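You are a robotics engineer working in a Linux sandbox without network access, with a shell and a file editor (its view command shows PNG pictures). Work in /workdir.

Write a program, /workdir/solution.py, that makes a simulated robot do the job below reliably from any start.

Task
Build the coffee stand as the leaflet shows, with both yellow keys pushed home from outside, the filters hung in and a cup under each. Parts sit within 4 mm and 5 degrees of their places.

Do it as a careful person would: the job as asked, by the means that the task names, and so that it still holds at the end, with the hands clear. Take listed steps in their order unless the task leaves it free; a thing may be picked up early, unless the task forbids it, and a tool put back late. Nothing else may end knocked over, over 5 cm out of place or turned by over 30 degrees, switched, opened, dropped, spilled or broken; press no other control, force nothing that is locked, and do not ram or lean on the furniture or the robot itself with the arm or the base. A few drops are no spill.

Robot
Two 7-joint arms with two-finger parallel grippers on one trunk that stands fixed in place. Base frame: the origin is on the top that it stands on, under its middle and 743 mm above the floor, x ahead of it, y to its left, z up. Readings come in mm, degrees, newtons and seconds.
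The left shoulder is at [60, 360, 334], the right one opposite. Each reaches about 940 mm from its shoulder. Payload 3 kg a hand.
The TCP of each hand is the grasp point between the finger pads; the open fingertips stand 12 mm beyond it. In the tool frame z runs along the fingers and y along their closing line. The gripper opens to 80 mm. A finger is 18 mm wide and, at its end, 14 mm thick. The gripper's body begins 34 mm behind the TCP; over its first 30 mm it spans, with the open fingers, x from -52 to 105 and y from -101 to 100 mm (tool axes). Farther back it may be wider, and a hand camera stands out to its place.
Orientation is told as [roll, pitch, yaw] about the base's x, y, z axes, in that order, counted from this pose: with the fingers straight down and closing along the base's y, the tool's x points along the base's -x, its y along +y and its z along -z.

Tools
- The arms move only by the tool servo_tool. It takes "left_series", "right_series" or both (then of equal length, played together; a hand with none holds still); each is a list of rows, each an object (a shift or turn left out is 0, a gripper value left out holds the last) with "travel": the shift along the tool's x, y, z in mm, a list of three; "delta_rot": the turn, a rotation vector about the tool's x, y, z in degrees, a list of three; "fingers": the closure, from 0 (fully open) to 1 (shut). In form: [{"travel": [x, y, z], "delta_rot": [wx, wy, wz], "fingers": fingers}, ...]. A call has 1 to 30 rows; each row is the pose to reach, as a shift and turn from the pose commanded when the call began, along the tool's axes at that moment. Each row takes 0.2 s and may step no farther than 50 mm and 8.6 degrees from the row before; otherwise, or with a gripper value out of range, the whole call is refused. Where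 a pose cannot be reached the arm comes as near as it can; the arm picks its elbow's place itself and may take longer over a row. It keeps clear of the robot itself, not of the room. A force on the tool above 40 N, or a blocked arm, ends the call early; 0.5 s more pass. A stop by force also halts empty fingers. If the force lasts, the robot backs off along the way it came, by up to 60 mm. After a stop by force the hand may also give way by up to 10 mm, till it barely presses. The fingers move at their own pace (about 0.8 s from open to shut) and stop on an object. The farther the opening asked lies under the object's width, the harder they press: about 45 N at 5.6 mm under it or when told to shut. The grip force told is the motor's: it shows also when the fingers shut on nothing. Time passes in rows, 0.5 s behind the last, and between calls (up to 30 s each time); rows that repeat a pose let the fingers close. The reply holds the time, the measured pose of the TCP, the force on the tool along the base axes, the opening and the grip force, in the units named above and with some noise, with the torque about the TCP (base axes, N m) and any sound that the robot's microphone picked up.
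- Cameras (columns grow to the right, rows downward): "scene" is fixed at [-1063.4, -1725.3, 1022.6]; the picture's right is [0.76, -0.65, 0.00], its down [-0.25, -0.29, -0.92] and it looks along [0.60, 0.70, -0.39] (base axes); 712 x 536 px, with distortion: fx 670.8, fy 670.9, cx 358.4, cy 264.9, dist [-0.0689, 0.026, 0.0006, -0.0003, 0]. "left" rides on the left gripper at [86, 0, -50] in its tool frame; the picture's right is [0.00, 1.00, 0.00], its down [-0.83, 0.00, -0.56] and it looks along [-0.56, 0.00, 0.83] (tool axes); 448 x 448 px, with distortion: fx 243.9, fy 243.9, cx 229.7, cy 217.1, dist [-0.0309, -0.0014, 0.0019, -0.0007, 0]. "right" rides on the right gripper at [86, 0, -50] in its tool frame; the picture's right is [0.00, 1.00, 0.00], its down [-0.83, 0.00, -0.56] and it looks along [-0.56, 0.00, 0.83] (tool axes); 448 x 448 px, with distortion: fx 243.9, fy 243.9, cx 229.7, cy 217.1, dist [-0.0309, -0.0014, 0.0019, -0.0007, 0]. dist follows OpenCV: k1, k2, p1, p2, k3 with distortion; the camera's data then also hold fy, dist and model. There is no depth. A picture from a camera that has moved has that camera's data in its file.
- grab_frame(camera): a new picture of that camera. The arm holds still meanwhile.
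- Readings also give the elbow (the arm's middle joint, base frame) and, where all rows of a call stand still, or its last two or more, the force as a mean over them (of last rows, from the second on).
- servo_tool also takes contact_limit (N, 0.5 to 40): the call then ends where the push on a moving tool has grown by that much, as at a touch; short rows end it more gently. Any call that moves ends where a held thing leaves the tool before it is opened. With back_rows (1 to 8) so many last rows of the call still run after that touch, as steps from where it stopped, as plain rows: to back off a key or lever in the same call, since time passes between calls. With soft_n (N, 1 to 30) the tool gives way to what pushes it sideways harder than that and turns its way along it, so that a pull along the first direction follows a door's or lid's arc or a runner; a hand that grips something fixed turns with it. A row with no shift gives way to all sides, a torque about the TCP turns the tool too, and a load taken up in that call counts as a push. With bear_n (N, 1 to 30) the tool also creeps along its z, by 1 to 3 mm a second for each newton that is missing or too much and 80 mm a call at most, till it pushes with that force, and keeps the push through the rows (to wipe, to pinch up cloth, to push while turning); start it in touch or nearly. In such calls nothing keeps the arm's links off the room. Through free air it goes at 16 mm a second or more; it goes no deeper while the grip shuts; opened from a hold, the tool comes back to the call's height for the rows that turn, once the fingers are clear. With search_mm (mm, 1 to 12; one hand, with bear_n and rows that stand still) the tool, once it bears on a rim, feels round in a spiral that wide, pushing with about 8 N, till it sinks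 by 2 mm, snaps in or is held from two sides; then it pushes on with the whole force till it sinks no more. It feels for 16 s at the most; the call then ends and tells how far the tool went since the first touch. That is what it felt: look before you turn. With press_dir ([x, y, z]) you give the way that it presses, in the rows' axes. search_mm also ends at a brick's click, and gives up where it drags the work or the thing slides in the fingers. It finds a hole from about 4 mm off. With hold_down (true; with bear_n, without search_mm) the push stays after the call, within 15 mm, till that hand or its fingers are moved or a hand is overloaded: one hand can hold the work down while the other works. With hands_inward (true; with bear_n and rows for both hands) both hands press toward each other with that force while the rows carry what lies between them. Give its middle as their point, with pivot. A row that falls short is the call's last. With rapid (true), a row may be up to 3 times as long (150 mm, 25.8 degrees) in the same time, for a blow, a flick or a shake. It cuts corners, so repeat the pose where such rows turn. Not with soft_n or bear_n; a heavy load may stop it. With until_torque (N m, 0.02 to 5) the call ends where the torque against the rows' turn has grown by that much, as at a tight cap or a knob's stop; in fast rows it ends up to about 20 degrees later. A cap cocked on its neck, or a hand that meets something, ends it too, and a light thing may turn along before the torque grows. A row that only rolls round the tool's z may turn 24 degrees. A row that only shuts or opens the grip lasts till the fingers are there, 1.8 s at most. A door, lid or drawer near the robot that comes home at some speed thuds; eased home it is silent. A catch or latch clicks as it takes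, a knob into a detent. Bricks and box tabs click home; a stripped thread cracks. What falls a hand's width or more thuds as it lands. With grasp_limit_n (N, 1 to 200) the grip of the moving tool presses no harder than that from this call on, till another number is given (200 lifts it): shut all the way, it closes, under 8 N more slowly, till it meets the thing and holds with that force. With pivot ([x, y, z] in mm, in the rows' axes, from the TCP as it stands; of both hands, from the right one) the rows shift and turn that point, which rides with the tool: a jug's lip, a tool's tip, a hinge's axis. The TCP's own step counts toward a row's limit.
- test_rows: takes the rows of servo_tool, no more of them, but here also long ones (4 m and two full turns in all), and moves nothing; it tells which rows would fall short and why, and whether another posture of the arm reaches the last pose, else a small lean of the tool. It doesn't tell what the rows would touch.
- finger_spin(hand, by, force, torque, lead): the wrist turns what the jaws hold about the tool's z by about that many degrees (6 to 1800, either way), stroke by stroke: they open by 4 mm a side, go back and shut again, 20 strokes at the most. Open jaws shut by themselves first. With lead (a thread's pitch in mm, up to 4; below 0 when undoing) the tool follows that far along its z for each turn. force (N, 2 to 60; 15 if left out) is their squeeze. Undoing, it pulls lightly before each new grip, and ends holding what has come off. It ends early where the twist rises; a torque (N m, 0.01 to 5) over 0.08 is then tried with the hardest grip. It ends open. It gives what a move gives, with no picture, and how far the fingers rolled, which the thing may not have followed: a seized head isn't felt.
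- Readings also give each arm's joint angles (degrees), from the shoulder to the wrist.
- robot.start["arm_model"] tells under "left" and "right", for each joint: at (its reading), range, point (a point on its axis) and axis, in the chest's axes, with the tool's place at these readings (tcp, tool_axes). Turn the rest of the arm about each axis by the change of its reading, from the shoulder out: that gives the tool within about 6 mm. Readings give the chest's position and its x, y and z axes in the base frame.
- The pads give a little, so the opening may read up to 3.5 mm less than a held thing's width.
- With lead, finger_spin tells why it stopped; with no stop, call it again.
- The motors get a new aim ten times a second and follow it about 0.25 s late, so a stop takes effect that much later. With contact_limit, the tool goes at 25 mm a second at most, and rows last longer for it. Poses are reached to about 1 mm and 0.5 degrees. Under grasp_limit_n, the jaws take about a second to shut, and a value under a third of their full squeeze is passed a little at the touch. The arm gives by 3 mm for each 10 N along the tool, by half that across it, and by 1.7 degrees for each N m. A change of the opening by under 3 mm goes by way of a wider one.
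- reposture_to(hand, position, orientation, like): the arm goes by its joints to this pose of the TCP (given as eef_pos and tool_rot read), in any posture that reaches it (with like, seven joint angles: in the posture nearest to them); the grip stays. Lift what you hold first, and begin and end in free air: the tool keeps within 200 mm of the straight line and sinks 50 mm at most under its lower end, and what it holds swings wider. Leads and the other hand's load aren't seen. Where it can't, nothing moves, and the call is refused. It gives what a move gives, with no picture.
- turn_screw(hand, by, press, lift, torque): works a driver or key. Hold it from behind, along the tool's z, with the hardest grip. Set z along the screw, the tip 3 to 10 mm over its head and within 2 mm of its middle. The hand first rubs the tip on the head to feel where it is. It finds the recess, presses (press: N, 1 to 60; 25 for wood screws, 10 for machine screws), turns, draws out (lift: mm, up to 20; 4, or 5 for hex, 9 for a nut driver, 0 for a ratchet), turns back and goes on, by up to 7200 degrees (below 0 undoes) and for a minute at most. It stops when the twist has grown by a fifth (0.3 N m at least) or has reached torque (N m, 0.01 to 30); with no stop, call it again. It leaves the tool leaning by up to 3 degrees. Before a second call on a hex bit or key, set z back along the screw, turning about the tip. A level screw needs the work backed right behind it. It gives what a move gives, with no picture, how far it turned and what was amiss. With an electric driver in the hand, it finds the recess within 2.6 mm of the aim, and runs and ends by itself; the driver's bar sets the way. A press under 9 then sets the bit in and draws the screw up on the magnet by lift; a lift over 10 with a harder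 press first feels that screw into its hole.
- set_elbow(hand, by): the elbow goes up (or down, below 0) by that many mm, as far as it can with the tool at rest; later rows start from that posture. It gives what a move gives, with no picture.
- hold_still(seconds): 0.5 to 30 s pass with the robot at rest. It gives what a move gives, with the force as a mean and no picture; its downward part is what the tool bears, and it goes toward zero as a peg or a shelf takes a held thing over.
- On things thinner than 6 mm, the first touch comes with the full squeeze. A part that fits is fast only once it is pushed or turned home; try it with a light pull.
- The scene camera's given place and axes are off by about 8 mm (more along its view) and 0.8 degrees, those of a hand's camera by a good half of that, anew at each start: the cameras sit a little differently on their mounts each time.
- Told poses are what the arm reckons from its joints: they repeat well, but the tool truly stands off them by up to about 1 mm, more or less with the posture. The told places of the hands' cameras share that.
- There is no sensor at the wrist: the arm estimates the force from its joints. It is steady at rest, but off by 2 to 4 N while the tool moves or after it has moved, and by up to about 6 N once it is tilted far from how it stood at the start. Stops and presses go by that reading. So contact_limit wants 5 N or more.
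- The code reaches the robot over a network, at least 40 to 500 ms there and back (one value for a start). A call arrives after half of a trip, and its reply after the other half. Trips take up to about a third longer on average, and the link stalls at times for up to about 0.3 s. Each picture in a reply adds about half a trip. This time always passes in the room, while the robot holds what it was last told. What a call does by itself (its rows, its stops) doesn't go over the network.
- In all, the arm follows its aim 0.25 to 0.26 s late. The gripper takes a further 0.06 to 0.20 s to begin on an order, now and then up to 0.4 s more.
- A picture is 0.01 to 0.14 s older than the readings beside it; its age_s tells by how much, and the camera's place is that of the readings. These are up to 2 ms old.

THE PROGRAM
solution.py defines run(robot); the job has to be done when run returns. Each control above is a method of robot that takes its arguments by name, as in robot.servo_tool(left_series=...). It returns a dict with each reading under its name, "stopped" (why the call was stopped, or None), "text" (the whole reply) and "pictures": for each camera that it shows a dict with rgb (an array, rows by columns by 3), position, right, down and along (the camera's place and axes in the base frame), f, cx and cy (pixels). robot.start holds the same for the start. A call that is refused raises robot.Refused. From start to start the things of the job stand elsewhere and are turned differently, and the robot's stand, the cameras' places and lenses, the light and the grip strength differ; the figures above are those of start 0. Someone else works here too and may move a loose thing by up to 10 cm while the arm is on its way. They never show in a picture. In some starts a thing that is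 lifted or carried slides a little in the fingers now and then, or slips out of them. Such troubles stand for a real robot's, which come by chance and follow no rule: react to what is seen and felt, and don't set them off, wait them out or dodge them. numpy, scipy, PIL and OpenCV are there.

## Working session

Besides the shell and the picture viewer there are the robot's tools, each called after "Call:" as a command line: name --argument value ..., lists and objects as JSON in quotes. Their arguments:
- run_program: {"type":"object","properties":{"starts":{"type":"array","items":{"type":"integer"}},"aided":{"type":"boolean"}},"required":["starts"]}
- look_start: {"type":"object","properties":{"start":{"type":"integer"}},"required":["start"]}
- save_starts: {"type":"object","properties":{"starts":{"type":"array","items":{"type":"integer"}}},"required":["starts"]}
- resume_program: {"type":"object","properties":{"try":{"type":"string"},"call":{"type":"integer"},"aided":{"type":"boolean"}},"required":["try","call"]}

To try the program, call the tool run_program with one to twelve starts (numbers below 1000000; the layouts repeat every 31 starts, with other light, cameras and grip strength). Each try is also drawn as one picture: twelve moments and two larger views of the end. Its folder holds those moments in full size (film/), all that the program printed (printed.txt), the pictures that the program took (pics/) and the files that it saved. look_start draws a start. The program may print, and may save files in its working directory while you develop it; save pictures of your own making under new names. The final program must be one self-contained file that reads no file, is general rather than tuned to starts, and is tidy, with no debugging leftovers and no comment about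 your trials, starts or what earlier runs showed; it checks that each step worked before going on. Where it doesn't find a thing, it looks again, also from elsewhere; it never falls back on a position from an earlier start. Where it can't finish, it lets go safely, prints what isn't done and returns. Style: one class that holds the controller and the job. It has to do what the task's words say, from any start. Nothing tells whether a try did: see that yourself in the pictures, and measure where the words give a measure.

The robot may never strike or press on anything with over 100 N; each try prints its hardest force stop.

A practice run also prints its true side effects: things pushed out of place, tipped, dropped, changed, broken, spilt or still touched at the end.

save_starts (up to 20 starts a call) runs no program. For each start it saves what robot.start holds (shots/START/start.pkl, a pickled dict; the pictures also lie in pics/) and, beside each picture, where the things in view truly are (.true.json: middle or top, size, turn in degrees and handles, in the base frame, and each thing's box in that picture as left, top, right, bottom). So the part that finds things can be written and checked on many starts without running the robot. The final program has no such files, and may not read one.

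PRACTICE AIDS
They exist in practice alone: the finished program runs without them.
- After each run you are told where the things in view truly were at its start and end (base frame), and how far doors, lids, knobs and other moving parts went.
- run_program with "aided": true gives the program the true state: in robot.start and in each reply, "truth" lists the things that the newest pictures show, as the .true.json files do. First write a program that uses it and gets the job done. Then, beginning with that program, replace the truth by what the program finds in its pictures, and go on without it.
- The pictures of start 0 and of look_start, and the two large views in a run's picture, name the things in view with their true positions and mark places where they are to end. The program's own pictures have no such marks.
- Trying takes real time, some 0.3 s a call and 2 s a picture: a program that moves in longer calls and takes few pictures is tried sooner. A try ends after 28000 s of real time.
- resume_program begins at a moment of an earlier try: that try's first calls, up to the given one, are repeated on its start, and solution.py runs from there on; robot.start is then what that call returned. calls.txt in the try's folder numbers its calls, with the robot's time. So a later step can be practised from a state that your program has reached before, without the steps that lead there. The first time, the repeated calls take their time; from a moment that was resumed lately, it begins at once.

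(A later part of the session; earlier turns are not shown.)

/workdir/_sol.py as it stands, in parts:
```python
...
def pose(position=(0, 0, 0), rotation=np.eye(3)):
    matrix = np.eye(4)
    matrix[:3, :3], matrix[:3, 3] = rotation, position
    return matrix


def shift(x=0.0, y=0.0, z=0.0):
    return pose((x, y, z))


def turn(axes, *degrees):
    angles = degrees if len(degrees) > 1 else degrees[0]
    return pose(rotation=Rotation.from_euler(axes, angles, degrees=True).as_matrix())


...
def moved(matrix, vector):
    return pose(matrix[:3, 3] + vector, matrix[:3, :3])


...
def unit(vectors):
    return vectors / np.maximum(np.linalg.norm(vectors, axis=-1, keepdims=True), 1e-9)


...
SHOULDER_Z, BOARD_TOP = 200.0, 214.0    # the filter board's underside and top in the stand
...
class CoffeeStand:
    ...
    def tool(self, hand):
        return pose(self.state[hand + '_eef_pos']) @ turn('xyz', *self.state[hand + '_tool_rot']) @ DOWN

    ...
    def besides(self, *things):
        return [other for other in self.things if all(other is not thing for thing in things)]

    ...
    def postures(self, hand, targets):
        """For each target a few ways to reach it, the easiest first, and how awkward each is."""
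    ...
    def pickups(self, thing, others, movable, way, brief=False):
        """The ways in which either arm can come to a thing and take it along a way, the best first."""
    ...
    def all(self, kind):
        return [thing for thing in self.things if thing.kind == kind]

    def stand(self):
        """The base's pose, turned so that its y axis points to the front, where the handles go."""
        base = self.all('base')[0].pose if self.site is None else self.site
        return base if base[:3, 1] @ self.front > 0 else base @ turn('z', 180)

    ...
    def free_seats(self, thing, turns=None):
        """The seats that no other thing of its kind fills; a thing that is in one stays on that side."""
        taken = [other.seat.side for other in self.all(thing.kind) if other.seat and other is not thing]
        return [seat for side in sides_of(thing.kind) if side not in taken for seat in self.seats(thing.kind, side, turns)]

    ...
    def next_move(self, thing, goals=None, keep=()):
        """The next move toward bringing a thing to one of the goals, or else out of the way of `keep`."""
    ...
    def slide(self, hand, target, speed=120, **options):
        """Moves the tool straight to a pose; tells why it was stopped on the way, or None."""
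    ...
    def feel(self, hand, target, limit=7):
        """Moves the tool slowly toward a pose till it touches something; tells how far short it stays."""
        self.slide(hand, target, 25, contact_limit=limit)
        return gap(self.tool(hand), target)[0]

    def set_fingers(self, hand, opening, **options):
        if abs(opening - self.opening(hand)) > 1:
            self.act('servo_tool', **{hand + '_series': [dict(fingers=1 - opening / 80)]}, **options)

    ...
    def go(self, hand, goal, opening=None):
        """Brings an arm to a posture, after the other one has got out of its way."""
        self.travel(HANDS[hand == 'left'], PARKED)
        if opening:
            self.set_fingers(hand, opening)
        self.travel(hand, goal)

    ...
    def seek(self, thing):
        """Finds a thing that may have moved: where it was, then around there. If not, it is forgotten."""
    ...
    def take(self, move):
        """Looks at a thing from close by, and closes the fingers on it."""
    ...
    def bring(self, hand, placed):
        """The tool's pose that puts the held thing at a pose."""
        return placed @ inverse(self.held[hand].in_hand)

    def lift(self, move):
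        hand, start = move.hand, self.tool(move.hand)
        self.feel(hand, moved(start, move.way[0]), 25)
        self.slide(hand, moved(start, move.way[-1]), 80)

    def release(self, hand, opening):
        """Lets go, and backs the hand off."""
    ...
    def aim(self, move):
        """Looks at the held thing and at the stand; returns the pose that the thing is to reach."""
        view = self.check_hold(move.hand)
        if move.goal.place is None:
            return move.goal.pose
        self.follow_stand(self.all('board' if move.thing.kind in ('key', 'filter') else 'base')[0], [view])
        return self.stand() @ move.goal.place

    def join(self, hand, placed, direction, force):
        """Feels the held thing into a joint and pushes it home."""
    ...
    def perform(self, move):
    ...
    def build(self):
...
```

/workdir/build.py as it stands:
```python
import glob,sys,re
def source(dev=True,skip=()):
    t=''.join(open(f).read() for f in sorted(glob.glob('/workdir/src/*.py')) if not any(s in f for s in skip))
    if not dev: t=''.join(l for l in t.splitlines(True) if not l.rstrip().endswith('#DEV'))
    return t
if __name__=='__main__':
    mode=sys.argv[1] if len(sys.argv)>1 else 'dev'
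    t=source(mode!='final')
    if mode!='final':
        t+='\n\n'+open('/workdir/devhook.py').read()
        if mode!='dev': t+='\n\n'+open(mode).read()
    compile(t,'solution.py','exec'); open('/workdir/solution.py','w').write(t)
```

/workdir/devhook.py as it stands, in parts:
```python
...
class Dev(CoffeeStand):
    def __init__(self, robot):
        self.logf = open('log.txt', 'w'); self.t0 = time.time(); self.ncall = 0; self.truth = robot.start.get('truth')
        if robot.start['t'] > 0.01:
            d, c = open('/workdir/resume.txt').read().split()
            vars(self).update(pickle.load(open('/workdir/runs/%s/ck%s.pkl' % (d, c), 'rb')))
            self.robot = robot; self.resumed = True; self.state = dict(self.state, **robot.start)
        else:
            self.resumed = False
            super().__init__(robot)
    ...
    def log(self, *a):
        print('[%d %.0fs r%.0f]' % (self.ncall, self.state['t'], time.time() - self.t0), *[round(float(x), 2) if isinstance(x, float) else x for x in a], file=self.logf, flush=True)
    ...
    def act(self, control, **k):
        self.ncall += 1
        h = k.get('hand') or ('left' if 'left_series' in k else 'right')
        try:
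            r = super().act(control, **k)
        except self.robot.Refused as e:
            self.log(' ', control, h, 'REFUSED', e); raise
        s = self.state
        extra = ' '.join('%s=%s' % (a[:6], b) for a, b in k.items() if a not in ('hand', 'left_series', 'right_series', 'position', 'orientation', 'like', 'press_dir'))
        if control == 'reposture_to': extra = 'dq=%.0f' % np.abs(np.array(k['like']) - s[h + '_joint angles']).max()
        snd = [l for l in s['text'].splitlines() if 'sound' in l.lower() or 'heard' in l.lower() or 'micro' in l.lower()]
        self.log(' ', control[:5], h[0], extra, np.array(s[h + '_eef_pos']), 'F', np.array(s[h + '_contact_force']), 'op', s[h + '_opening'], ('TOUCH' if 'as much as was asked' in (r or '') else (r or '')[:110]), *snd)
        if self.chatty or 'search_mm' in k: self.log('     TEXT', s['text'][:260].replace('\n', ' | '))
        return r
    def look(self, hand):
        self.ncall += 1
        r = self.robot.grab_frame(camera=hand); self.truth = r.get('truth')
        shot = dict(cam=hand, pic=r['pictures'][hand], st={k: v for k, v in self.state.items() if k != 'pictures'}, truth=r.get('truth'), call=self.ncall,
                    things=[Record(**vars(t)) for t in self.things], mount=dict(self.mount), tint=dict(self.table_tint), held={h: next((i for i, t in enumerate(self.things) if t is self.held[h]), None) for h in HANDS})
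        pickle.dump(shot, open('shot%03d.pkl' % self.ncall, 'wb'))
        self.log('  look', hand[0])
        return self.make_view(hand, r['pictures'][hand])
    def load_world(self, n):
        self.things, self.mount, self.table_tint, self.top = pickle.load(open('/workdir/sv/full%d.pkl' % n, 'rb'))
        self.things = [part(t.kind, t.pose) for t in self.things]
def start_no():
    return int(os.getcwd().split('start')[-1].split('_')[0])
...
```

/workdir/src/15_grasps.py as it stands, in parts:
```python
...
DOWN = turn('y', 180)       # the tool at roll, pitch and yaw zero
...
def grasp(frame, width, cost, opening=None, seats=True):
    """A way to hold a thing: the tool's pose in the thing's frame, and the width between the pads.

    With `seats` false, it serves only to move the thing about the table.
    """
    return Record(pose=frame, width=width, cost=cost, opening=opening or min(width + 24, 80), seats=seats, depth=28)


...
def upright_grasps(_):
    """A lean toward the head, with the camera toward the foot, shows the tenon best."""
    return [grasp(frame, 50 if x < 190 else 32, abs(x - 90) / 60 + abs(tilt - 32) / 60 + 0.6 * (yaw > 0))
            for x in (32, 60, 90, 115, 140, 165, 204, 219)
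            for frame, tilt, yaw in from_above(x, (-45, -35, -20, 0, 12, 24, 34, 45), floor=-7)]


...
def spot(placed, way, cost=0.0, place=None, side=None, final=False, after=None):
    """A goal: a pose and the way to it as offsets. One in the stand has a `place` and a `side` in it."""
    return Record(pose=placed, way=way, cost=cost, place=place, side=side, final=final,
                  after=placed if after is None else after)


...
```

View /workdir/v/m.png

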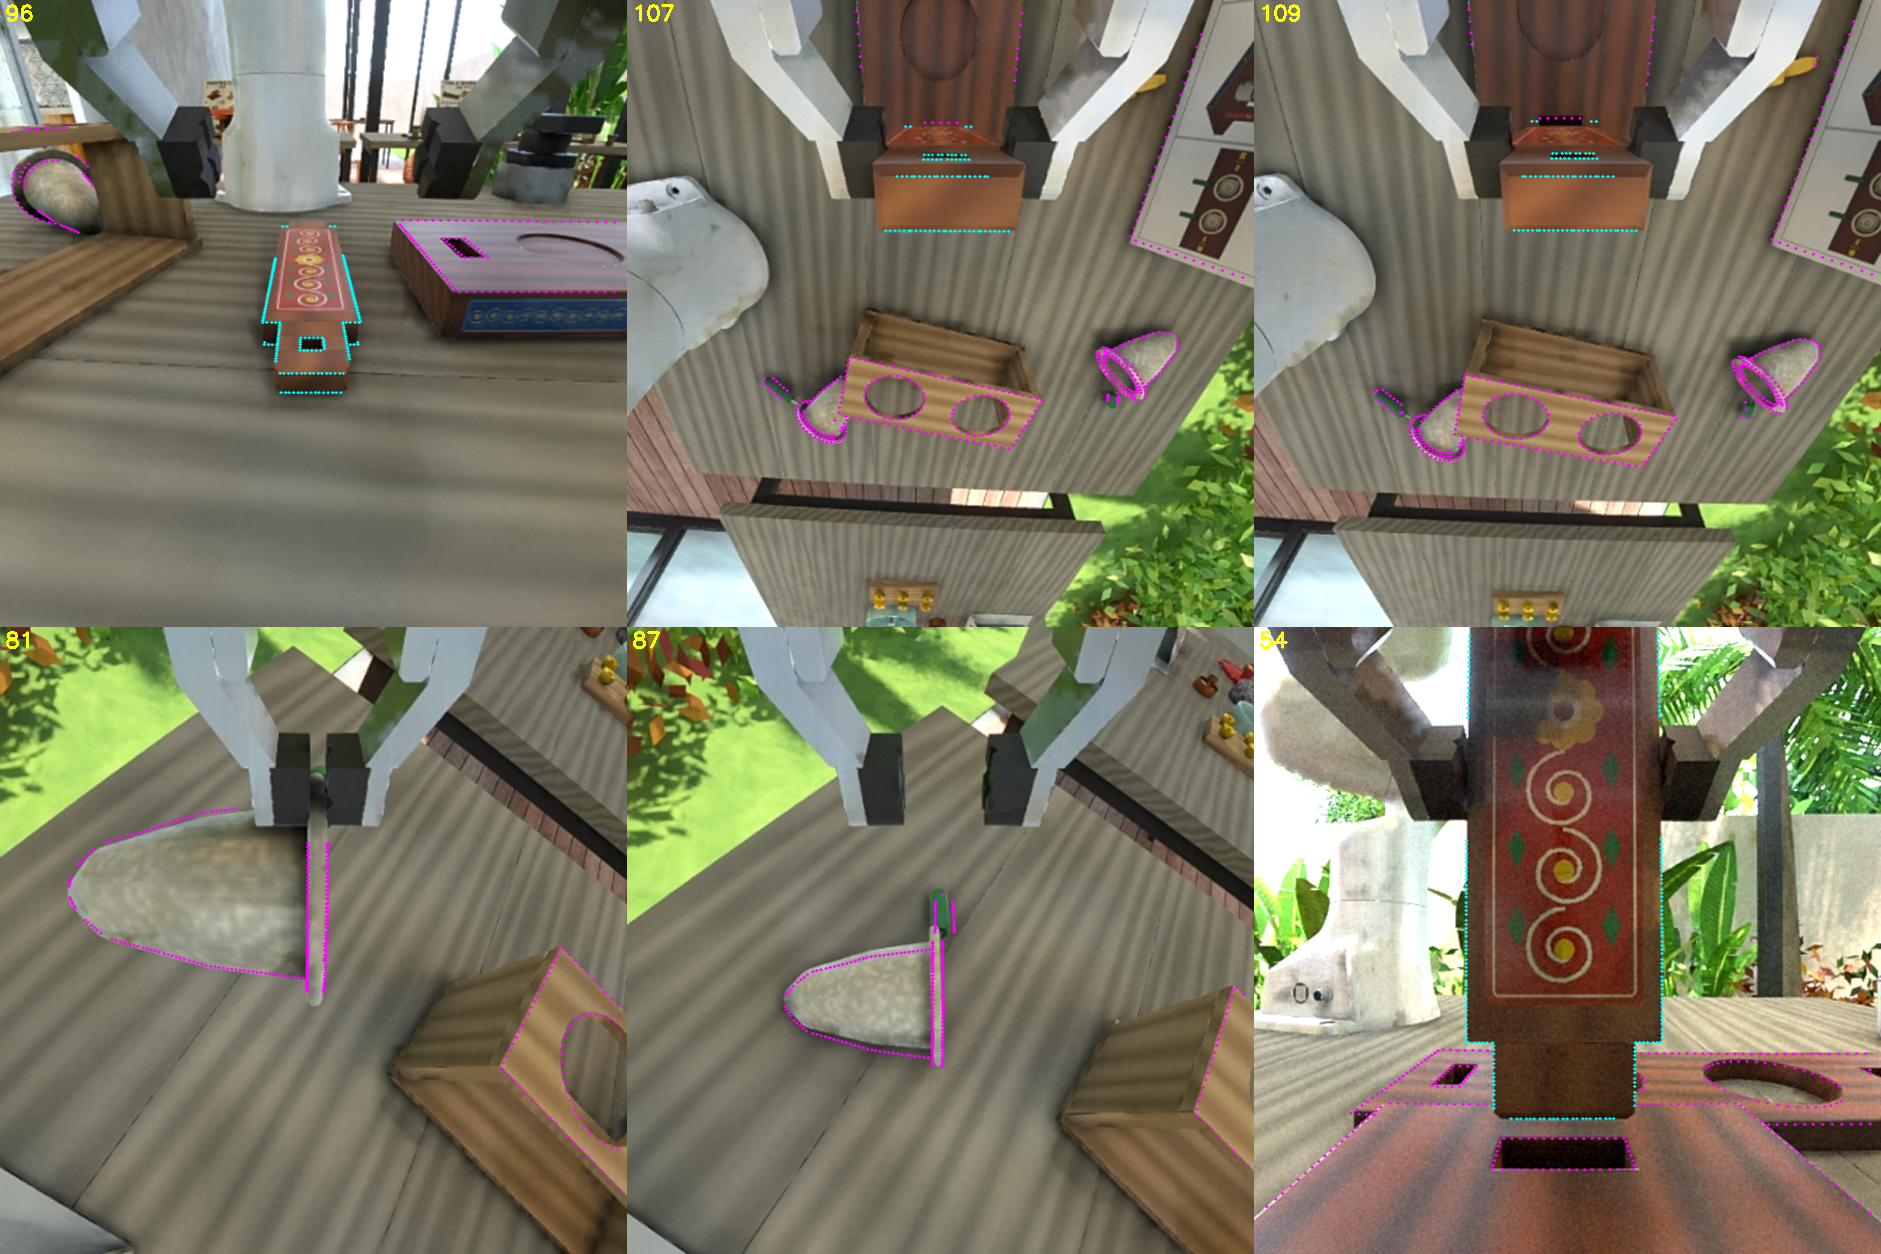

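```bash
cd /workdir; python3 - <<'E'
def sub(f,a,b,c=1):
    s=open(f).read(); assert a in s,(f,a); open(f,'w').write(s.replace(a,b) if c==0 else s.replace(a,b,c))
sub('devhook.py',"""        if robot.start['t'] > 0.01:
            d, c = open('/workdir/resume.txt').read().split()
""","""        if robot.start.get('t', 1) > 0.01:
            d, c = [l.split() for l in open('/workdir/resume.txt') if l.split()[0].split('start')[1].split('_')[0] == str(start_no())][-1]
""")
sub('devhook.py',"if self.chatty or 'search_mm' in k: self.log('     TEXT', s['text'][:260].replace('\\n', ' | '))",
 "odd = [l for l in s['text'].splitlines() if not l.startswith(('t:', 'left_', 'right_', 'chest', 'stopped'))]\n        if odd: self.log('     TEXT', ' | '.join(odd)[:400])")
sub('src/15_grasps.py',"""    return [grasp(frame, 50 if x < 190 else 32, abs(x - 90) / 60 + abs(tilt - 32) / 60 + 0.6 * (yaw > 0))
""","""    return [grasp(frame, 50 if x < 190 else 32, abs(x - 90) / 60 + abs(tilt - 32) / 60, seats=yaw == 0 and x < 150)
""")
E
cat > e4.py <<'E'
def tr(job,h,*names):
    job.look(h); job.log('   TRUTH',[(t['name'][-7:],t['centre'],t['yaw'],t['tilt']) for t in job.truth if any(n in t['name'] for n in names)])
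def main(job):
    n=start_no()
    if not job.resumed: job.load_world(n)
    if n==1:
        key=[k for k in job.all('key') if k.pose[1,3]>-200][0]
        m=job.next_move(key,job.free_seats(key)); h=m.hand; job.take(m); job.lift(m); job.go(h,m.setting); placed=job.aim(m); w=m.goal.way[1]; out=unit(w*[1,1,0])
        job.slide(h,job.bring(h,moved(placed,w)),60); job.feel(h,job.bring(h,moved(placed,42*out-[0,0,2])),6); job.slide(h,moved(job.tool(h),(0,0,.5)))
        T=job.tool(h)
        for d in (20,30,36,42,46,50):
            job.feel(h,moved(T,-d*out),8); job.log('d',d); tr(job,h,'key','board','upr')
        job.slide(h,moved(T,-42*out),20); tr(job,h,'key','board','upr')
        job.release(h,34); tr(job,h,'key','board','upr'); key.pose=placed; key.seat=m.goal
        S=job.stand(); c=[S@shift(m.goal.side*138,0,BOARD_TOP+11.5+12)@turn('z',y)@DOWN for y in (90,-90)]
        G=min(c,key=lambda T:job.postures(h,[T])[1][0,0]); job.go(h,job.postures(h,[moved(G,(0,0,60))])[0][0,0],62); tr(job,h,'key','board','upr')
        job.feel(h,G)
        for f in (6,12,25,200):
            job.act('servo_tool',**{h+'_series':[dict(fingers=1)]},grasp_limit_n=f); job.log(job.state[h+'_finger_force']); tr(job,h,'key','board','upr')
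        job.set_fingers(h,62); job.slide(h,moved(G,(0,0,70))); tr(job,h,'key','board','upr')
        for k in job.all('key'): k.seat=k.seat or job.free_seats(k)[0]; k.pose=k.seat.pose if k is not key else k.pose
        job.build()
    else:
        base=job.all('base')[0]; oth=job.besides(base); up=np.array([0,0,60.])
        p=next(p for p in job.pickups(base,oth,[],[up]) if p.taking() is not None); h=p.hand; job.take(p); T=job.tool(h)
        for z in (3,6,10,15):
            job.slide(h,moved(T,(0,0,z)),15); job.act('hold_still',seconds=0.5); job.log(job.state[h+'_ft_torque']); tr(job,h,'base')
        for d,yaw in (((30,0,10),0),((50,-10,10),-10),((50,-10,10),-20),((30,0,5),-10),((0,0,5),0),((40,0,2),0)):
            job.slide(h,pose(T[:3,3]+d,turn('z',yaw)[:3,:3]@T[:3,:3]),20); job.log(job.state[h+'_tool_rot'],job.state[h+'_ft_torque']); tr(job,h,'base')
        job.feel(h,moved(job.tool(h),(0,0,-4)),8); job.release(h,60); base.sure=False; job.seek(base)
        rack=job.all('rack')[0]; home=rack.pose
        for _ in range(4):
            m=job.next_move(rack)
            if m is None: job.log('no move'); return
            job.perform(m)
            if m.thing is rack: break
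        job.perform(job.next_move(rack,[spot(home,[np.array([0,0,z]) for z in (90,25)])]))
E
python3 build.py e4.py; echo "012_start1 195" > resume.txt
```

```text
(no output)
```

Call:
resume_program --try "012_start1" --call 195 --aided true

```text
start 1: the program ran to its end; ended at 389 s after 68 calls; force stops 0; side effects: none; picture: runs/013_start1/film.png
truly, at the start (base frame, mm): coffee stand base middle [219.0, -206.0, 15.0], turned -85.0 degrees; filter board middle [343.0, 45.0, 7.0], turned 1.0 degrees; painted upright middle [344.0, 199.0, 7.0], turned -2.0 degrees; tenon key middle [494.0, -105.0, 11.0], turned -172.0 degrees; enamel cup middle [404.0, -76.0, 29.0], turned -68.0 degrees; cloth filter middle [46.0, -688.0, 17.0], turned 147.0 degrees; painted upright middle [384.0, -429.0, 7.0], turned 10.0 degrees; tenon key middle [364.0, -208.0, 11.0], turned 0.0 degrees; enamel cup middle [395.0, -267.0, 29.0], turned 170.0 degrees; cloth filter middle [291.0, -680.0, 17.0], turned -6.0 degrees; leaflet middle [639.0, -200.0, 133.0], turned -90.0 degrees; filter drying rack middle [189.0, -563.0, 50.0], turned -92.0 degrees
truly, at the end (base frame, mm): coffee stand base middle [299.0, -39.0, 15.0], turned -86.0 degrees; filter board middle [299.0, -39.0, 207.0], turned -86.0 degrees; painted upright middle [290.0, 86.0, 124.0], turned 95.0 degrees; tenon key middle [289.0, 86.0, 225.0], turned 95.0 degrees; enamel cup middle [293.0, -90.0, 56.0], turned -178.0 degrees; cloth filter middle [46.0, -688.0, 17.0], turned 147.0 degrees; painted upright middle [309.0, -164.0, 124.0], turned -86.0 degrees; tenon key middle [505.0, -554.0, 11.0], turned -127.0 degrees; enamel cup middle [284.0, 11.0, 56.0], turned -174.0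 degrees; cloth filter middle [291.0, -680.0, 17.0], turned -6.0 degrees; leaflet middle [639.0, -200.0, 133.0], turned -90.0 degrees
the right arm was stopped on its way: stopped (right hand): the arm was blocked (hand on something outside); the commanded pose is now the measured one
 exception, another exception occurred:

Traceback (most recent call last):
  File "solution.py", line 1816, in run
    main(job)
    ~~~~^^^^^
  File "solution.py", line 1844, in main
    job.build()
    ~~~~~~~~~^^
  File "solution.py", line 1755, in build
    self.recover()
    ~~~~~~~~~~~~^^
  File "solution.py", line 1741, in recover
    raise SystemExit  #DEV
    ^^^^^^^^^^^^^^^^
SystemExit
```

Call:
run_program --starts '[23,2]' --aided true

```text
start 23: the program ran to its end; ended at 59 s after 48 calls; force stops 0; side effects: none; picture: runs/014_start23/film.png
truly, at the start (base frame, mm): coffee stand base middle [228.0, -45.0, 15.0], turned -64.0 degrees; filter board middle [321.0, 201.0, 7.0], turned -1.0 degrees; painted upright middle [312.0, 316.0, 7.0], turned -5.0 degrees; tenon key middle [444.0, 73.0, 11.0], turned 31.0 degrees; enamel cup middle [453.0, -5.0, 29.0], turned 95.0 degrees; cloth filter middle [226.0, -454.0, 65.0], turned -87.0 degrees; painted upright middle [303.0, -294.0, 7.0], turned -1.0 degrees; tenon key middle [503.0, -303.0, 11.0], turned 80.0 degrees; enamel cup middle [412.0, -197.0, 29.0], turned 103.0 degrees; cloth filter middle [329.0, -447.0, 65.0], turned -87.0 degrees; leaflet middle [637.0, -63.0, 133.0], turned -89.0 degrees; filter drying rack middle [276.0, -419.0, 50.0], turned -87.0 degrees
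truly, at the end (base frame, mm): coffee stand base middle [269.0, -45.0, 15.0], turned -63.0 degrees; filter board middle [321.0, 201.0, 7.0], turned -1.0 degrees; painted upright middle [312.0, 316.0, 7.0], turned -5.0 degrees; tenon key middle [444.0, 73.0, 11.0], turned 31.0 degrees; enamel cup middle [453.0, -5.0, 29.0], turned 95.0 degrees; cloth filter middle [226.0, -454.0, 65.0], turned -87.0 degrees; painted upright middle [303.0, -294.0, 7.0], turned -1.0 degrees; tenon key middle [503.0, -303.0, 11.0], turned 80.0 degrees; enamel cup middle [412.0, -197.0, 29.0], turned 103.0 degrees; cloth filter middle [329.0, -447.0, 65.0], turned -87.0 degrees; leaflet middle [637.0, -63.0, 133.0], turned -89.0 degrees

start 2: the program ran to its end; ended at 116 s after 83 calls; force stops 0; side effects: none; picture: runs/014_start2/film.png
truly, at the start (base frame, mm): coffee stand base middle [237.0, -203.0, 15.0], turned -84.0 degrees; filter board middle [270.0, 63.0, 7.0], turned -1.0 degrees; painted upright middle [225.0, 209.0, 7.0], turned 17.0 degrees; tenon key middle [426.0, -87.0, 11.0], turned -80.0 degrees; enamel cup middle [417.0, -174.0, 29.0], turned -6.0 degrees; cloth filter middle [130.0, -556.0, 17.0], turned -109.0 degrees; painted upright middle [324.0, -457.0, 7.0], turned -3.0 degrees; tenon key middle [490.0, -78.0, 11.0], turned -76.0 degrees; enamel cup middle [458.0, -331.0, 29.0], turned 101.0 degrees; cloth filter middle [483.0, -593.0, 17.0], turned 78.0 degrees; filter drying rack middle [313.0, -567.0, 50.0], turned -93.0 degrees; leaflet middle [633.0, -254.0, 133.0], turned -89.0 degrees
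truly, at the end (base frame, mm): coffee stand base middle [237.0, -202.0, 15.0], turned -84.0 degrees; filter board middle [270.0, 63.0, 7.0], turned -1.0 degrees; painted upright middle [225.0, 209.0, 7.0], turned 17.0 degrees; tenon key middle [426.0, -87.0, 11.0], turned -80.0 degrees; enamel cup middle [417.0, -174.0, 29.0], turned -6.0 degrees; cloth filter middle [130.0, -556.0, 17.0], turned -109.0 degrees; painted upright middle [324.0, -457.0, 7.0], turned -3.0 degrees; tenon key middle [490.0, -78.0, 11.0], turned -76.0 degrees; enamel cup middle [458.0, -331.0, 29.0], turned 101.0 degrees; cloth filter middle [483.0, -593.0, 17.0], turned 78.0 degrees; filter drying rack middle [315.0, -566.0, 50.0], turned -94.0 degrees
```

```bash
cd /workdir; grep -v 'look' runs/013_start1/log.txt | cut -c1-260 | head -90
```

```text
[196 305s r2]   repos r dq=2 [ 292.3 -691.4  459.6] F [ 1.3 -0.9 -0.2] op 79.6 
[197 307s r3]   servo l  [300.1 -39.6 303.5] F [ 0.4 -2.5 -1.3] op 34.0 
[197 307s r3]      TEXT left joints allow a turn about the tool's z of: [270.0, -60.0]
[198 308s r5]   repos l dq=0 [301.  -39.2 373.4] F [ 0.1 -1.7 -1.4] op 34.0 
[199 310s r7]   repos l dq=1 [ 498.3 -104.9  102.3] F [ 1.8 -4.1 -0.2] op 34.0 
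[200 310s r9] confirm key 0.81 66 [0.9 0.4]
[201 312s r11]   servo l  [ 485.  -106.6   54.9] F [ 1.2 -2.3 -1.9] op 34.0 
[201 312s r11]      TEXT left joints allow a turn about the tool's z of: [290.0, -90.0]
[202 314s r14]   servo l contac=7 [ 475.8 -107.8   16. ] F [ 0.7 -2.9 -0.8] op 34.0 
[202 314s r14]      TEXT left joints allow a turn about the tool's z of: [290.0, -90.0]
[203 315s r16]   servo l  [ 475.9 -107.8   16. ] F [ 0.6 -2.9 -0.9] op 15.6 
[203 315s r16]      TEXT left joints allow a turn about the tool's z of: [290.0, -90.0]
[204 316s r19]   servo l contac=25 [ 475.5 -107.6   25.5] F [ 1.8 -2.8 -1.4] op 15.6 
[204 316s r19]      TEXT left joints allow a turn about the tool's z of: [290.0, -90.0]
[205 318s r22]   servo l  [ 475.4 -107.4  106.3] F [ 0.4 -1.6 -1.9] op 15.6 
[205 318s r22]      TEXT left joints allow a turn about the tool's z of: [290.0, -80.0]
[206 319s r24]   repos r dq=2 [ 292.4 -691.4  459.6] F [ 0.2 -0.1 -0.2] op 79.6 
[207 320s r26]   repos l dq=0 [ 475.3 -107.6  176.1] F [ 0.3 -3.7 -1.8] op 15.6 
[208 322s r29]   repos l dq=2 [380.6   7.2 267.3] F [ 1.  -2.9 -0.8] op 15.6 
[209 324s r33]   repos l dq=0 [285.4 146.6 279.5] F [-0.9 -1.7  0.4] op 15.6 
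[210 324s r34] confirm key 0.58 42 [3.8 2.7]
[210 324s r34] !! in-hand fit failed
[210 324s r34] confirm board 0.48 31 [1.7 0.7]
[211 326s r38]   servo l  [284.5 146.8 233.4] F [ 1.1 -1.9 -1.7] op 15.6 
[211 326s r38]      TEXT left joints allow a turn about the tool's z of: [220.0, -200.0]
[212 327s r40]   servo l contac=6 [284.1 147.6 229.8] F [ 0.9 -3.  -1.7] op 15.6 TOUCH
[212 327s r41]      TEXT left joints allow a turn about the tool's z of: [220.0, -200.0]
[213 328s r42]   servo l  [284.1 147.6 229.8] F [ 0.9 -3.  -2. ] op 15.6 
[213 328s r42]      TEXT left joints allow a turn about the tool's z of: [220.0, -200.0]
[214 329s r46]   servo l contac=8 [285.8 127.6 229.8] F [-0.8 -2.4 -1. ] op 15.6 
[214 329s r46]      TEXT left joints allow a turn about the tool's z of: [220.0, -200.0]
[214 329s r46] d 20
[215 329s r47]    TRUTH [('r board', [299.0, -39.0, 207.0], -86.0, 0), ('upright', [290.0, 86.0, 124.0], 95.0, 0), ('non key', [287.0, 109.0, 225.0], 95.0, 1), ('upright', [309.0, -164.0, 124.0], -86.0, 0), ('non key', [505.0, -554.0, 11.0], -127.0, 0)]
[216 330s r50]   servo l contac=8 [286.1 117.9 230.1] F [ 1.8 -1.3 -0.7] op 15.6 
[216 330s r50]      TEXT left joints allow a turn about the tool's z of: [190.0, -200.0]
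[216 330s r50] d 30
[217 330s r51]    TRUTH [('r board', [299.0, -41.0, 207.0], -86.0, 0), ('upright', [290.0, 84.0, 124.0], 95.0, 1), ('non key', [288.0, 99.0, 225.0], 95.0, 0), ('upright', [309.0, -165.0, 124.0], -86.0, 1), ('non key', [505.0, -554.0, 11.0], -127.0, 0)]
[218 332s r54]   servo l contac=8 [286.6 111.5 230. ] F [ 1.7 -1.1 -0.4] op 15.6 
[218 332s r54]      TEXT left joints allow a turn about the tool's z of: [190.0, -200.0]
[218 332s r54] d 36
[219 332s r56]    TRUTH [('r board', [299.0, -40.0, 207.0], -86.0, 0), ('upright', [289.0, 85.0, 124.0], 95.0, 0), ('non key', [288.0, 93.0, 225.0], 95.0, 0), ('upright', [309.0, -164.0, 124.0], -86.0, 0), ('non key', [505.0, -554.0, 11.0], -127.0, 0)]
[220 333s r59]   servo l contac=8 [287.3 106.3 229.9] F [ 1.6 -3.  -1.6] op 15.6 
[220 333s r59]      TEXT left joints allow a turn about the tool's z of: [190.0, -190.0]
[220 333s r59] d 42
[221 333s r60]    TRUTH [('r board', [299.0, -39.0, 207.0], -86.0, 0), ('upright', [290.0, 85.0, 124.0], 95.0, 0), ('non key', [289.0, 88.0, 225.0], 95.0, 0), ('upright', [309.0, -164.0, 124.0], -86.0, 0), ('non key', [505.0, -554.0, 11.0], -127.0, 0)]
[222 334s r63]   servo l contac=8 [288.  101.  230.1] F [ 0.5 -3.1 -0.7] op 15.6 
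[222 334s r63]      TEXT left joints allow a turn about the tool's z of: [190.0, -190.0]
[222 334s r63] d 46
[223 334s r64]    TRUTH [('r board', [300.0, -42.0, 207.0], -86.0, 0), ('upright', [290.0, 84.0, 124.0], 95.0, 1), ('non key', [290.0, 82.0, 225.0], 95.0, 0), ('upright', [309.0, -165.0, 124.0], -86.0, 1), ('non key', [505.0, -554.0, 11.0], -127.0, 0)]
[224 335s r66]   servo l contac=8 [288.   97.8 230. ] F [ 1.2 -2.4  0.8] op 15.6 
[224 335s r66]      TEXT left joints allow a turn about the tool's z of: [190.0, -190.0]
[224 335s r66] d 50
[225 335s r68]    TRUTH [('r board', [300.0, -45.0, 207.0], -86.0, 0), ('upright', [290.0, 82.0, 124.0], 94.0, 2), ('non key', [290.0, 79.0, 225.0], 95.0, 0), ('upright', [310.0, -167.0, 124.0], -86.0, 2), ('non key', [505.0, -554.0, 11.0], -127.0, 0)]
[226 336s r70]   servo l  [287.3 105.4 229.6] F [ 0.  -3.6  0.7] op 15.6 
[226 336s r70]      TEXT left joints allow a turn about the tool's z of: [190.0, -190.0]
[227 336s r72]    TRUTH [('r board', [299.0, -38.0, 207.0], -86.0, 0), ('upright', [290.0, 86.0, 124.0], 94.0, 0), ('non key', [289.0, 87.0, 225.0], 95.0, 0), ('upright', [309.0, -163.0, 124.0], -86.0, 0), ('non key', [505.0, -554.0, 11.0], -127.0, 0)]
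[228 338s r74]   servo l  [287.3 105.8 228.7] F [-0.9 -2.4 -0.6] op 33.6 
[228 338s r74]      TEXT left joints allow a turn about the tool's z of: [190.0, -190.0]
[229 339s r76]   servo l  [287.4 100.  253.4] F [ 0.1 -2.1 -0.7] op 33.6 
[229 339s r76]      TEXT left joints allow a turn about the tool's z of: [190.0, -190.0]
[230 340s r77]   servo l  [289.   82.2 316. ] F [-1.1 -2.2 -0.4] op 33.6 
[230 340s r77]      TEXT left joints allow a turn about the tool's z of: [190.0, -190.0]
[231 340s r79]    TRUTH [('r board', [299.0, -39.0, 207.0], -86.0, 0), ('upright', [290.0, 85.0, 124.0], 95.0, 0), ('non key', [289.0, 86.0, 225.0], 95.0, 0), ('upright', [309.0, -164.0, 124.0], -86.0, 0), ('non key', [505.0, -554.0, 11.0], -127.0, 0)]
[232 342s r80]   repos r dq=2 [ 292.3 -691.4  459.6] F [-0.4  1.1 -0.3] op 79.6 
[233 343s r81]   servo l  [289.1  82.2 315.5] F [-1.4 -2.3  0. ] op 61.6 
[233 343s r81]      TEXT left joints allow a turn about the tool's z of: [190.0, -190.0]
[234 345s r83]   repos l dq=1 [286.6  89.8 306.3] F [-0.5 -2.4 -0.8] op 61.6 
[235 346s r85]   repos l dq=0 [287.9  99.5 298. ] F [ 1.  -1.7 -0.2] op 61.6 
[236 346s r86]    TRUTH [('r board', [299.0, -39.0, 207.0], -86.0, 0), ('upright', [290.0, 85.0, 124.0], 95.0, 0), ('non key', [289.0, 86.0, 225.0], 95.0, 0), ('upright', [309.0, -164.0, 124.0], -86.0, 0), ('non key', [505.0, -554.0, 11.0], -127.0, 0)]
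[237 350s r91]   servo l contac=7 [287.8 100.1 237.2] F [ 0.7 -3.   1.3] op 61.6 
[237 350s r91]      TEXT left joints allow a turn about the tool's z of: [310.0, -110.0]
[238 356s r103]   servo l grasp_=6 [287.8 100.  237.2] F [-0.1 -3.6  0.6] op 33.6 
[238 356s r103]      TEXT left joints allow a turn about the tool's z of: [310.0, -110.0]
[238 356s r103] 6.3
[239 356s r104]    TRUTH [('r board', [299.0, -35.0, 207.0], -86.0, 0), ('upright', [289.0, 88.0, 124.0], 95.0, 1), ('non key', [289.0, 90.0, 226.0], 95.0, 1), ('upright', [309.0, -161.0, 124.0], -86.0, 1), ('non key', [505.0, -554.0, 11.0], -127.0, 0)]
[240 357s r108]   servo l grasp_=12 [287.8  99.8 237.1] F [-0.2 -3.2  0.7] op 33.6 
[240 357s r108]      TEXT left joints allow a turn about the tool's z of: [310.0, -110.0]
[240 357s r108] 9.6
[241 357s r110]    TRUTH [('r board', [299.0, -35.0, 207.0], -86.0, 0), ('upright', [289.0, 88.0, 124.0], 95.0, 1), ('non key', [289.0, 90.0, 226.0], 95.0, 1), ('upright', [309.0, -162.0, 124.0], -86.0, 1), ('non key', [505.0, -554.0, 11.0], -127.0, 0)]
[242 358s r112]   servo l grasp_=25 [287.8  99.7 237.2] F [ 0.  -2.9  0.6] op 33.2 
[242 358s r112]      TEXT left joints allow a turn about the tool's z of: [310.0, -110.0]
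[242 358s r112] 24.2
[243 358s r113]    TRUTH [('r board', [299.0, -35.0, 207.0], -86.0, 0), ('upright', [289.0, 88.0, 124.0], 95.0, 1), ('non key', [289.0, 90.0, 225.0], 95.0, 0), ('upright', [309.0, -162.0, 124.0], -86.0, 1), ('non key', [505.0, -554.0, 11.0], -127.0, 0)]
[244 360s r116]   servo l grasp_=200 [287.8  99.7 237.1] F [ 0.  -2.8  0.7] op 33.2 
[244 360s r116]      TEXT left joints allow a turn about the tool's z of: [310.0, -110.0]
[244 360s r116] 31.7
[245 360s r117]    TRUTH [('r board', [299.0, -35.0, 207.0], -86.0, 0), ('upright', [289.0, 88.0, 124.0], 95.0, 1), ('non key', [289.0, 90.0, 225.0], 95.0, 0), ('upright', [309.0, -162.0, 124.0], -86.0, 1), ('non key', [505.0, -554.0, 11.0], -127.0, 0)]
[246 361s r120]   servo l  [287.8  99.7 237.1] F [ 0.2 -2.4  0.6] op 62.0 
[246 361s r120]      TEXT left joints allow a turn about the tool's z of: [310.0, -110.0]
[247 362s r122]   servo l  [288.4 100.7 307.6] F [-0.2 -2.1 -1.9] op 62.0 
```

```bash
cd /workdir; grep -v 'look\|repos' runs/014_start23/log.txt | cut -c1-170 | head -60; echo; grep -v 'look\|repos' runs/014_start2/log.txt | cut -c1-150 | tail -n +12 | grep -v 'hold_'
```

```text
[3 5s r6]   servo l  [643.  111.5 266.7] F [0.7 1.1 1.8] op 60.0 
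[3 5s r6]      TEXT left joints allow a turn about the tool's z of: [240.0, -100.0]
[6 10s r14] confirm base 0.81 216 [0.2 0.1]
[7 11s r15]   servo l  [228.  -44.3  79.9] F [-0.2  1.   0.8] op 60.0 
[7 11s r15]      TEXT left joints allow a turn about the tool's z of: [170.0, -250.0]
[8 14s r19]   servo l contac=7 [228.9 -46.2  39.8] F [1.7 0.1 2. ] op 60.0 
[8 14s r19]      TEXT left joints allow a turn about the tool's z of: [170.0, -250.0]
[9 15s r22]   servo l  [228.5 -45.5  39.5] F [0.9 1.  1.8] op 41.8 
[9 15s r22]      TEXT left joints allow a turn about the tool's z of: [170.0, -250.0]
[10 16s r23]   servo l  [228.5 -44.7  39.7] F [-0.3  1.5 -5.6] op 41.8 
[10 16s r23]      TEXT left joints allow a turn about the tool's z of: [170.0, -250.0]
[11 17s r26]   hold_ r second=0.5 [ 293.6 -691.2  459.4] F [ 1.7 -0.4 -0.4] op 80.1 
[11 17s r26] [0.25, 0.08, 0.16]
[12 17s r27]    TRUTH [('nd base', [229.0, -46.0, 15.0], -64.0, 0)]
[13 19s r28]   servo l  [228.  -45.3  48.6] F [ -0.6   1.6 -10.2] op 41.8 
[13 19s r28]      TEXT left joints allow a turn about the tool's z of: [170.0, -250.0]
[14 20s r30]   hold_ r second=0.5 [ 293.6 -691.2  459.4] F [ 1.5 -1.3 -0.1] op 80.1 
[14 20s r30] [0.22, 0.12, -0.02]
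[15 20s r31]    TRUTH [('nd base', [228.0, -45.0, 24.0], -64.0, 0)]
[16 21s r32]   servo l  [228.2 -45.3  48.7] F [ -0.5  -0.8 -11.2] op 41.8 
[16 21s r32]      TEXT left joints allow a turn about the tool's z of: [170.0, -250.0]
[17 22s r34]   hold_ r second=0.5 [ 293.6 -691.2  459.4] F [ 0.7 -1.   0. ] op 80.1 
[17 22s r34] [0.15, 0.02, -0.02]
[18 22s r36]    TRUTH [('nd base', [228.0, -45.0, 24.0], -64.0, 0)]
[19 23s r37]   servo l  [229.  -45.6  55. ] F [ 0.7  1.9 -9.9] op 41.8 
[19 23s r37]      TEXT left joints allow a turn about the tool's z of: [170.0, -250.0]
[20 24s r39]   hold_ r second=0.5 [ 293.6 -691.2  459.4] F [ 1.7 -0.8 -0.6] op 80.1 
[20 24s r39] [-0.07, 0.07, 0.03]
[21 24s r40]    TRUTH [('nd base', [229.0, -46.0, 30.0], -64.0, 0)]
[22 27s r43]   servo l  [259.2 -45.3  49.2] F [ 0.   0.1 -9.2] op 41.8 
[22 27s r43]      TEXT left joints allow a turn about the tool's z of: [160.0, -250.0]
[22 27s r43] [-0.1, -0.1, -153.7] [-0.05, 0.07, -0.01]
[23 27s r44]    TRUTH [('nd base', [259.0, -45.0, 25.0], -64.0, 0)]
[24 29s r46]   servo l  [278.1 -55.4  49.7] F [ 0.6 -0.7 -9.6] op 41.8 
[24 29s r46]      TEXT left joints allow a turn about the tool's z of: [150.0, -260.0]
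[24 29s r46] [0.0, 0.3, -163.2] [0.11, 0.04, 0.03]
[25 29s r47]    TRUTH [('nd base', [278.0, -55.0, 25.0], -73.0, 0)]
[26 30s r49]   servo l  [278.3 -55.7  49.4] F [ 0.6  0.  -9.2] op 41.8 
[26 30s r49]      TEXT left joints allow a turn about the tool's z of: [140.0, -270.0]
[26 30s r49] [0.0, -0.2, -173.6] [0.1, 0.11, 0.04]
[27 30s r50]    TRUTH [('nd base', [278.0, -56.0, 25.0], -84.0, 0)]
[28 32s r52]   servo l  [258.5 -45.1  44.7] F [ 1.   0.  -9.3] op 41.8 
[28 32s r52]      TEXT left joints allow a turn about the tool's z of: [150.0, -260.0]
[28 32s r52] [-0.1, 0.1, -164.2] [0.23, 0.02, 0.16]
[29 32s r53]    TRUTH [('nd base', [258.0, -45.0, 20.0], -74.0, 0)]
[30 34s r55]   servo l  [228.1 -46.1  44.2] F [ 0.4  1.3 -9.6] op 41.8 
[30 34s r55]      TEXT left joints allow a turn about the tool's z of: [170.0, -250.0]
[30 34s r55] [-0.2, 0.1, -153.4] [0.08, 0.08, -0.08]
[31 34s r56]    TRUTH [('nd base', [228.0, -46.0, 20.0], -63.0, 0)]
[32 38s r59]   servo l  [269.3 -45.4  41.1] F [  1.5  -0.3 -10.2] op 41.8 
[32 38s r59]      TEXT left joints allow a turn about the tool's z of: [160.0, -250.0]
[32 38s r59] [-0.2, 0.1, -153.4] [-0.09, 0.21, -0.02]
[33 38s r60]    TRUTH [('nd base', [269.0, -45.0, 17.0], -63.0, 0)]
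[34 39s r62]   servo l contac=8 [269.1 -44.9  40. ] F [-0.3 -0.5 -8.4] op 41.8 TOUCH
[34 39s r62]      TEXT left joints allow a turn about the tool's z of: [160.0, -250.0]
[35 40s r63]   servo l  [269.6 -45.9  40. ] F [1.4 1.4 1.2] op 59.8 
[35 40s r63]      TEXT left joints allow a turn about the tool's z of: [160.0, -250.0]
[36 42s r66]   servo l  [269.2 -45.4  64.7] F [-0.7  1.2  2.1] op 59.8 
[36 42s r66]      TEXT left joints allow a turn about the tool's z of: [160.0, -250.0]
[37 43s r67]   servo l  [269.3 -46.1 129.8] F [ 1.4 -0.2  1.2] op 59.8 

[11 18s r25] [0.0, -0.08, 0.09]
[12 18s r27]    TRUTH [('nd base', [237.0, -202.0, 15.0], -84.0, 0)]
[13 20s r29]   servo l  [ 240.3 -202.    46.9] F [ 0.5 -1.  -0.2] op 0.0 
[13 20s r29]      TEXT left joints allow a turn about the tool's z of: [140.0, -250.0]
[14 21s r30] [0.03, 0.04, 0.04]
[15 21s r31]    TRUTH [('nd base', [237.0, -202.0, 15.0], -84.0, 0)]
[16 22s r32]   servo l  [ 239.4 -201.8   50.3] F [-0.4 -0.9 -0.3] op 0.0 
[16 22s r32]      TEXT left joints allow a turn about the tool's z of: [140.0, -250.0]
[17 24s r33] [0.01, 0.06, 0.0]
[18 24s r35]    TRUTH [('nd base', [237.0, -202.0, 15.0], -84.0, 0)]
[19 25s r37]   servo l  [ 240.4 -202.1   55.7] F [-3.3 -1.3  0. ] op 0.0 
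[19 25s r37]      TEXT left joints allow a turn about the tool's z of: [140.0, -250.0]
[20 26s r38] [0.1, -0.14, -0.05]
[21 26s r39]    TRUTH [('nd base', [237.0, -202.0, 15.0], -84.0, 0)]
[22 29s r41]   servo l  [ 269.9 -201.6   50.2] F [-0.7 -0.9  0.7] op 0.0 
[22 29s r41]      TEXT left joints allow a turn about the tool's z of: [140.0, -250.0]
[22 29s r41] [-0.2, -0.1, -173.7] [-0.03, -0.13, 0.19]
[23 29s r43]    TRUTH [('nd base', [237.0, -202.0, 15.0], -84.0, 0)]
[24 32s r45]   servo l  [ 289.7 -211.8   50.4] F [ 0.1 -0.5 -0.1] op 0.0 
[24 32s r45]      TEXT left joints allow a turn about the tool's z of: [130.0, -260.0]
[24 32s r45] [0.0, -0.2, 176.2] [-0.09, -0.09, 0.21]
[25 32s r47]    TRUTH [('nd base', [237.0, -202.0, 15.0], -84.0, 0)]
[26 33s r48]   servo l  [ 290.6 -211.5   50.2] F [ 0.4 -0.6 -1.5] op 0.0 
[26 33s r48]      TEXT left joints allow a turn about the tool's z of: [120.0, -270.0]
[26 33s r48] [0.0, -0.2, 166.3] [-0.05, -0.19, 0.12]
[27 33s r49]    TRUTH [('nd base', [237.0, -202.0, 15.0], -84.0, 0)]
[28 35s r50]   servo l  [ 269.3 -202.5   45.2] F [0.4 0.  0.2] op 0.0 
[28 35s r50]      TEXT left joints allow a turn about the tool's z of: [130.0, -260.0]
[28 35s r50] [0.0, -0.2, 176.1] [0.14, -0.08, 0.11]
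[29 35s r52]    TRUTH [('nd base', [237.0, -202.0, 15.0], -84.0, 0)]
[30 38s r54]   servo l  [ 240.  -202.6   45.5] F [-0.9 -0.2 -1.1] op 0.0 
[30 38s r54]      TEXT left joints allow a turn about the tool's z of: [140.0, -250.0]
[30 38s r54] [-0.3, -0.1, -173.3] [0.21, -0.05, 0.0]
[31 38s r55]    TRUTH [('nd base', [237.0, -202.0, 15.0], -84.0, 0)]
[32 42s r57]   servo l  [ 280.2 -201.2   42.2] F [-0.8 -1.1  0.7] op 0.0 
[32 42s r57]      TEXT left joints allow a turn about the tool's z of: [140.0, -250.0]
[32 42s r57] [-0.3, -0.1, -173.9] [-0.1, -0.08, 0.26]
[33 42s r59]    TRUTH [('nd base', [237.0, -202.0, 15.0], -84.0, 0)]
[34 43s r60]   servo l contac=8 [ 280.  -201.5   42.1] F [-2.  -0.6  2.7] op 0.0 TOUCH
[34 43s r60]      TEXT left joints allow a turn about the tool's z of: [140.0, -250.0]
[35 45s r61]   servo l  [ 280.1 -201.2   42.1] F [ 0.9 -2.  -0.7] op 60.4 
[35 45s r61]      TEXT left joints allow a turn about the tool's z of: [140.0, -250.0]
[36 46s r62]   servo l  [ 280.8 -201.3   67.1] F [-1.1 -1.6 -0.5] op 60.4 
[36 46s r62]      TEXT left joints allow a turn about the tool's z of: [140.0, -250.0]
[37 48s r63]   servo l  [ 279.3 -201.6  132.7] F [ 1.6 -1.3  0.4] op 60.4 
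[37 48s r63]      TEXT left joints allow a turn about the tool's z of: [140.0, -240.0]
[47 63s r85] confirm base 0.27 488 [8.2 0.3]
[47 63s r85] MOVE rack right to None False [ 262.7 -730.8    0. ] cost 2.3
[49 66s r89]   servo r  [ 247.4 -108.3  208.1] F [-0.8  1.7  0.7] op 60.1 
[49 66s r89]      TEXT right joints allow a turn about the tool's z of: [90.0, -230.0]
[52 71s r94] confirm rack 0.83 284 [1.2 0.1]
[53 74s r96]   servo r  [ 310.8 -587.8  132.1] F [ 0.3 -0.1  0. ] op 60.1 
[53 74s r96]      TEXT right joints allow a turn about the tool's z of: [90.0, -230.0]
[54 77s r99]   servo r contac=7 [ 313.1 -568.1   96.5] F [-0.4  0.3 -0.1] op 60.1 
[54 77s r99]      TEXT right joints allow a turn about the tool's z of: [100.0, -230.0]
[55 78s r101]   servo r  [ 313.1 -568.    96.4] F [-0.5 -0.2  0. ] op 36.0 
[55 78s r101]      TEXT right joints allow a turn about the tool's z of: [100.0, -230.0]
[56 79s r104]   servo r contac=25 [ 312.5 -568.   105.9] F [-0.2  0.3 -1.1] op 36.0 
[56 79s r104]      TEXT right joints allow a turn about the tool's z of: [90.0, -230.0]
[57 81s r108]   servo r  [ 312.6 -568.7  187.4] F [-0.5 -0.4 -3.2] op 36.0 
[57 81s r108]      TEXT right joints allow a turn about the tool's z of: [90.0, -300.0]
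[60 84s r115] confirm rack 0.88 172 [0.7 0.1]
[61 86s r118]   servo r  [ 263.1 -730.8  122.2] F [ 0.6  1.  -1.1] op 36.0 
[61 86s r118]      TEXT right joints allow a turn about the tool's z of: [100.0, -230.0]
[62 89s r122]   servo r contac=6 [ 263.  -730.2   96.9] F [-1.3  0.5 -2.3] op 36.0 TOUCH
[62 89s r122]      TEXT right joints allow a turn about the tool's z of: [100.0, -230.0]
[62 89s r122] down short -0.37
[63 90s r125]   servo r  [ 263.  -730.3   97. ] F [-0.7  0.4 -0.1] op 60.1 
[63 90s r125]      TEXT right joints allow a turn about the tool's z of: [100.0, -230.0]
[64 92s r127]   servo r  [ 258.9 -743.   118.2] F [-0.6 -0.2 -0.3] op 60.1 
[64 92s r127]      TEXT right joints allow a turn about the tool's z of: [100.0, -230.0]
[65 93s r128]   servo r  [ 247.8 -772.9  175.2] F [-0.3 -0.4 -0.4] op 60.1 
[65 93s r128]      TEXT right joints allow a turn about the tool's z of: [100.0, -230.0]
[66 93s r130] confirm rack 0.93 281 [0.1 0. ]
[66 93s r130] set rack [1.3 0.4]
[66 93s r130]     truth [([263.0, -729.0, 50.0], -109.0, 0)] [([237.0, -202.0, 15.0], -84.0)]
[66 93s r130] MOVE rack right to None False [ 313.8 -567.    -0. ] cost 1.3
[69 95s r134] confirm rack 0.91 284 [0.2 0.1]
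[70 97s r135]   servo r  [ 256.4 -749.2  131.5] F [-0.4 -0.6 -0.7] op 60.1 
[70 97s r135]      TEXT right joints allow a turn about the tool's z of: [100.0, -230.0]
[71 100s r138]   servo r contac=7 [ 264.1 -731.    95.9] F [-1.3  0.4  0.9] op 60.1 
[71 100s r138]      TEXT right joints allow a turn about the tool's z of: [100.0, -290.0]
[72 101s r142]   servo r  [ 263.8 -730.9   95.6] F [-0.4  0.2 -1.2] op 36.0 
[72 101s r142]      TEXT right joints allow a turn about the tool's z of: [100.0, -290.0]
[73 102s r144]   servo r contac=25 [ 263.8 -730.4  105.9] F [ 0.3  0.  -3.6] op 36.0 
[73 102s r144]      TEXT right joints allow a turn about the tool's z of: [100.0, -230.0]
[74 104s r147]   servo r  [ 263.5 -730.6  185.6] F [ 0.   1.1 -2.4] op 36.0 
[74 104s r147]      TEXT right joints allow a turn about the tool's z of: [90.0, -230.0]
[77 107s r154] confirm rack 0.88 172 [0.5 0.3]
[78 109s r158]   servo r  [ 313.2 -568.1  121.9] F [ 0.3 -0.5 -1.8] op 36.0 
[78 109s r158]      TEXT right joints allow a turn about the tool's z of: [90.0, -230.0]
[79 112s r160]   servo r contac=6 [ 314.8 -567.3   95.8] F [-1.2 -0.2 -2.4] op 36.0 TOUCH
[79 112s r160]      TEXT right joints allow a turn about the tool's z of: [100.0, -230.0]
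[79 112s r160] down short -0.67
[80 113s r163]   servo r  [ 314.7 -567.3   95.9] F [-0.5 -0.9 -0.9] op 60.1 
[80 113s r163]      TEXT right joints allow a turn about the tool's z of: [100.0, -230.0]
[81 114s r164]   servo r  [ 313.  -579.8  117.4] F [-0.9  1.1 -0.1] op 60.1 
[81 114s r164]      TEXT right joints allow a turn about the tool's z of: [90.0, -230.0]
[82 116s r165]   servo r  [ 311.9 -612.5  174.4] F [-1.3  0.3 -0.6] op 60.1 
[82 116s r165]      TEXT right joints allow a turn about the tool's z of: [90.0, -230.0]
[83 116s r166] confirm rack 0.91 282 [0.  0.1]
[83 116s r166] set rack [1.1 0.2]
[83 116s r166]     truth [([315.0, -566.0, 50.0], -94.0, 0)] [([237.0, -202.0, 15.0], -84.0)]
```

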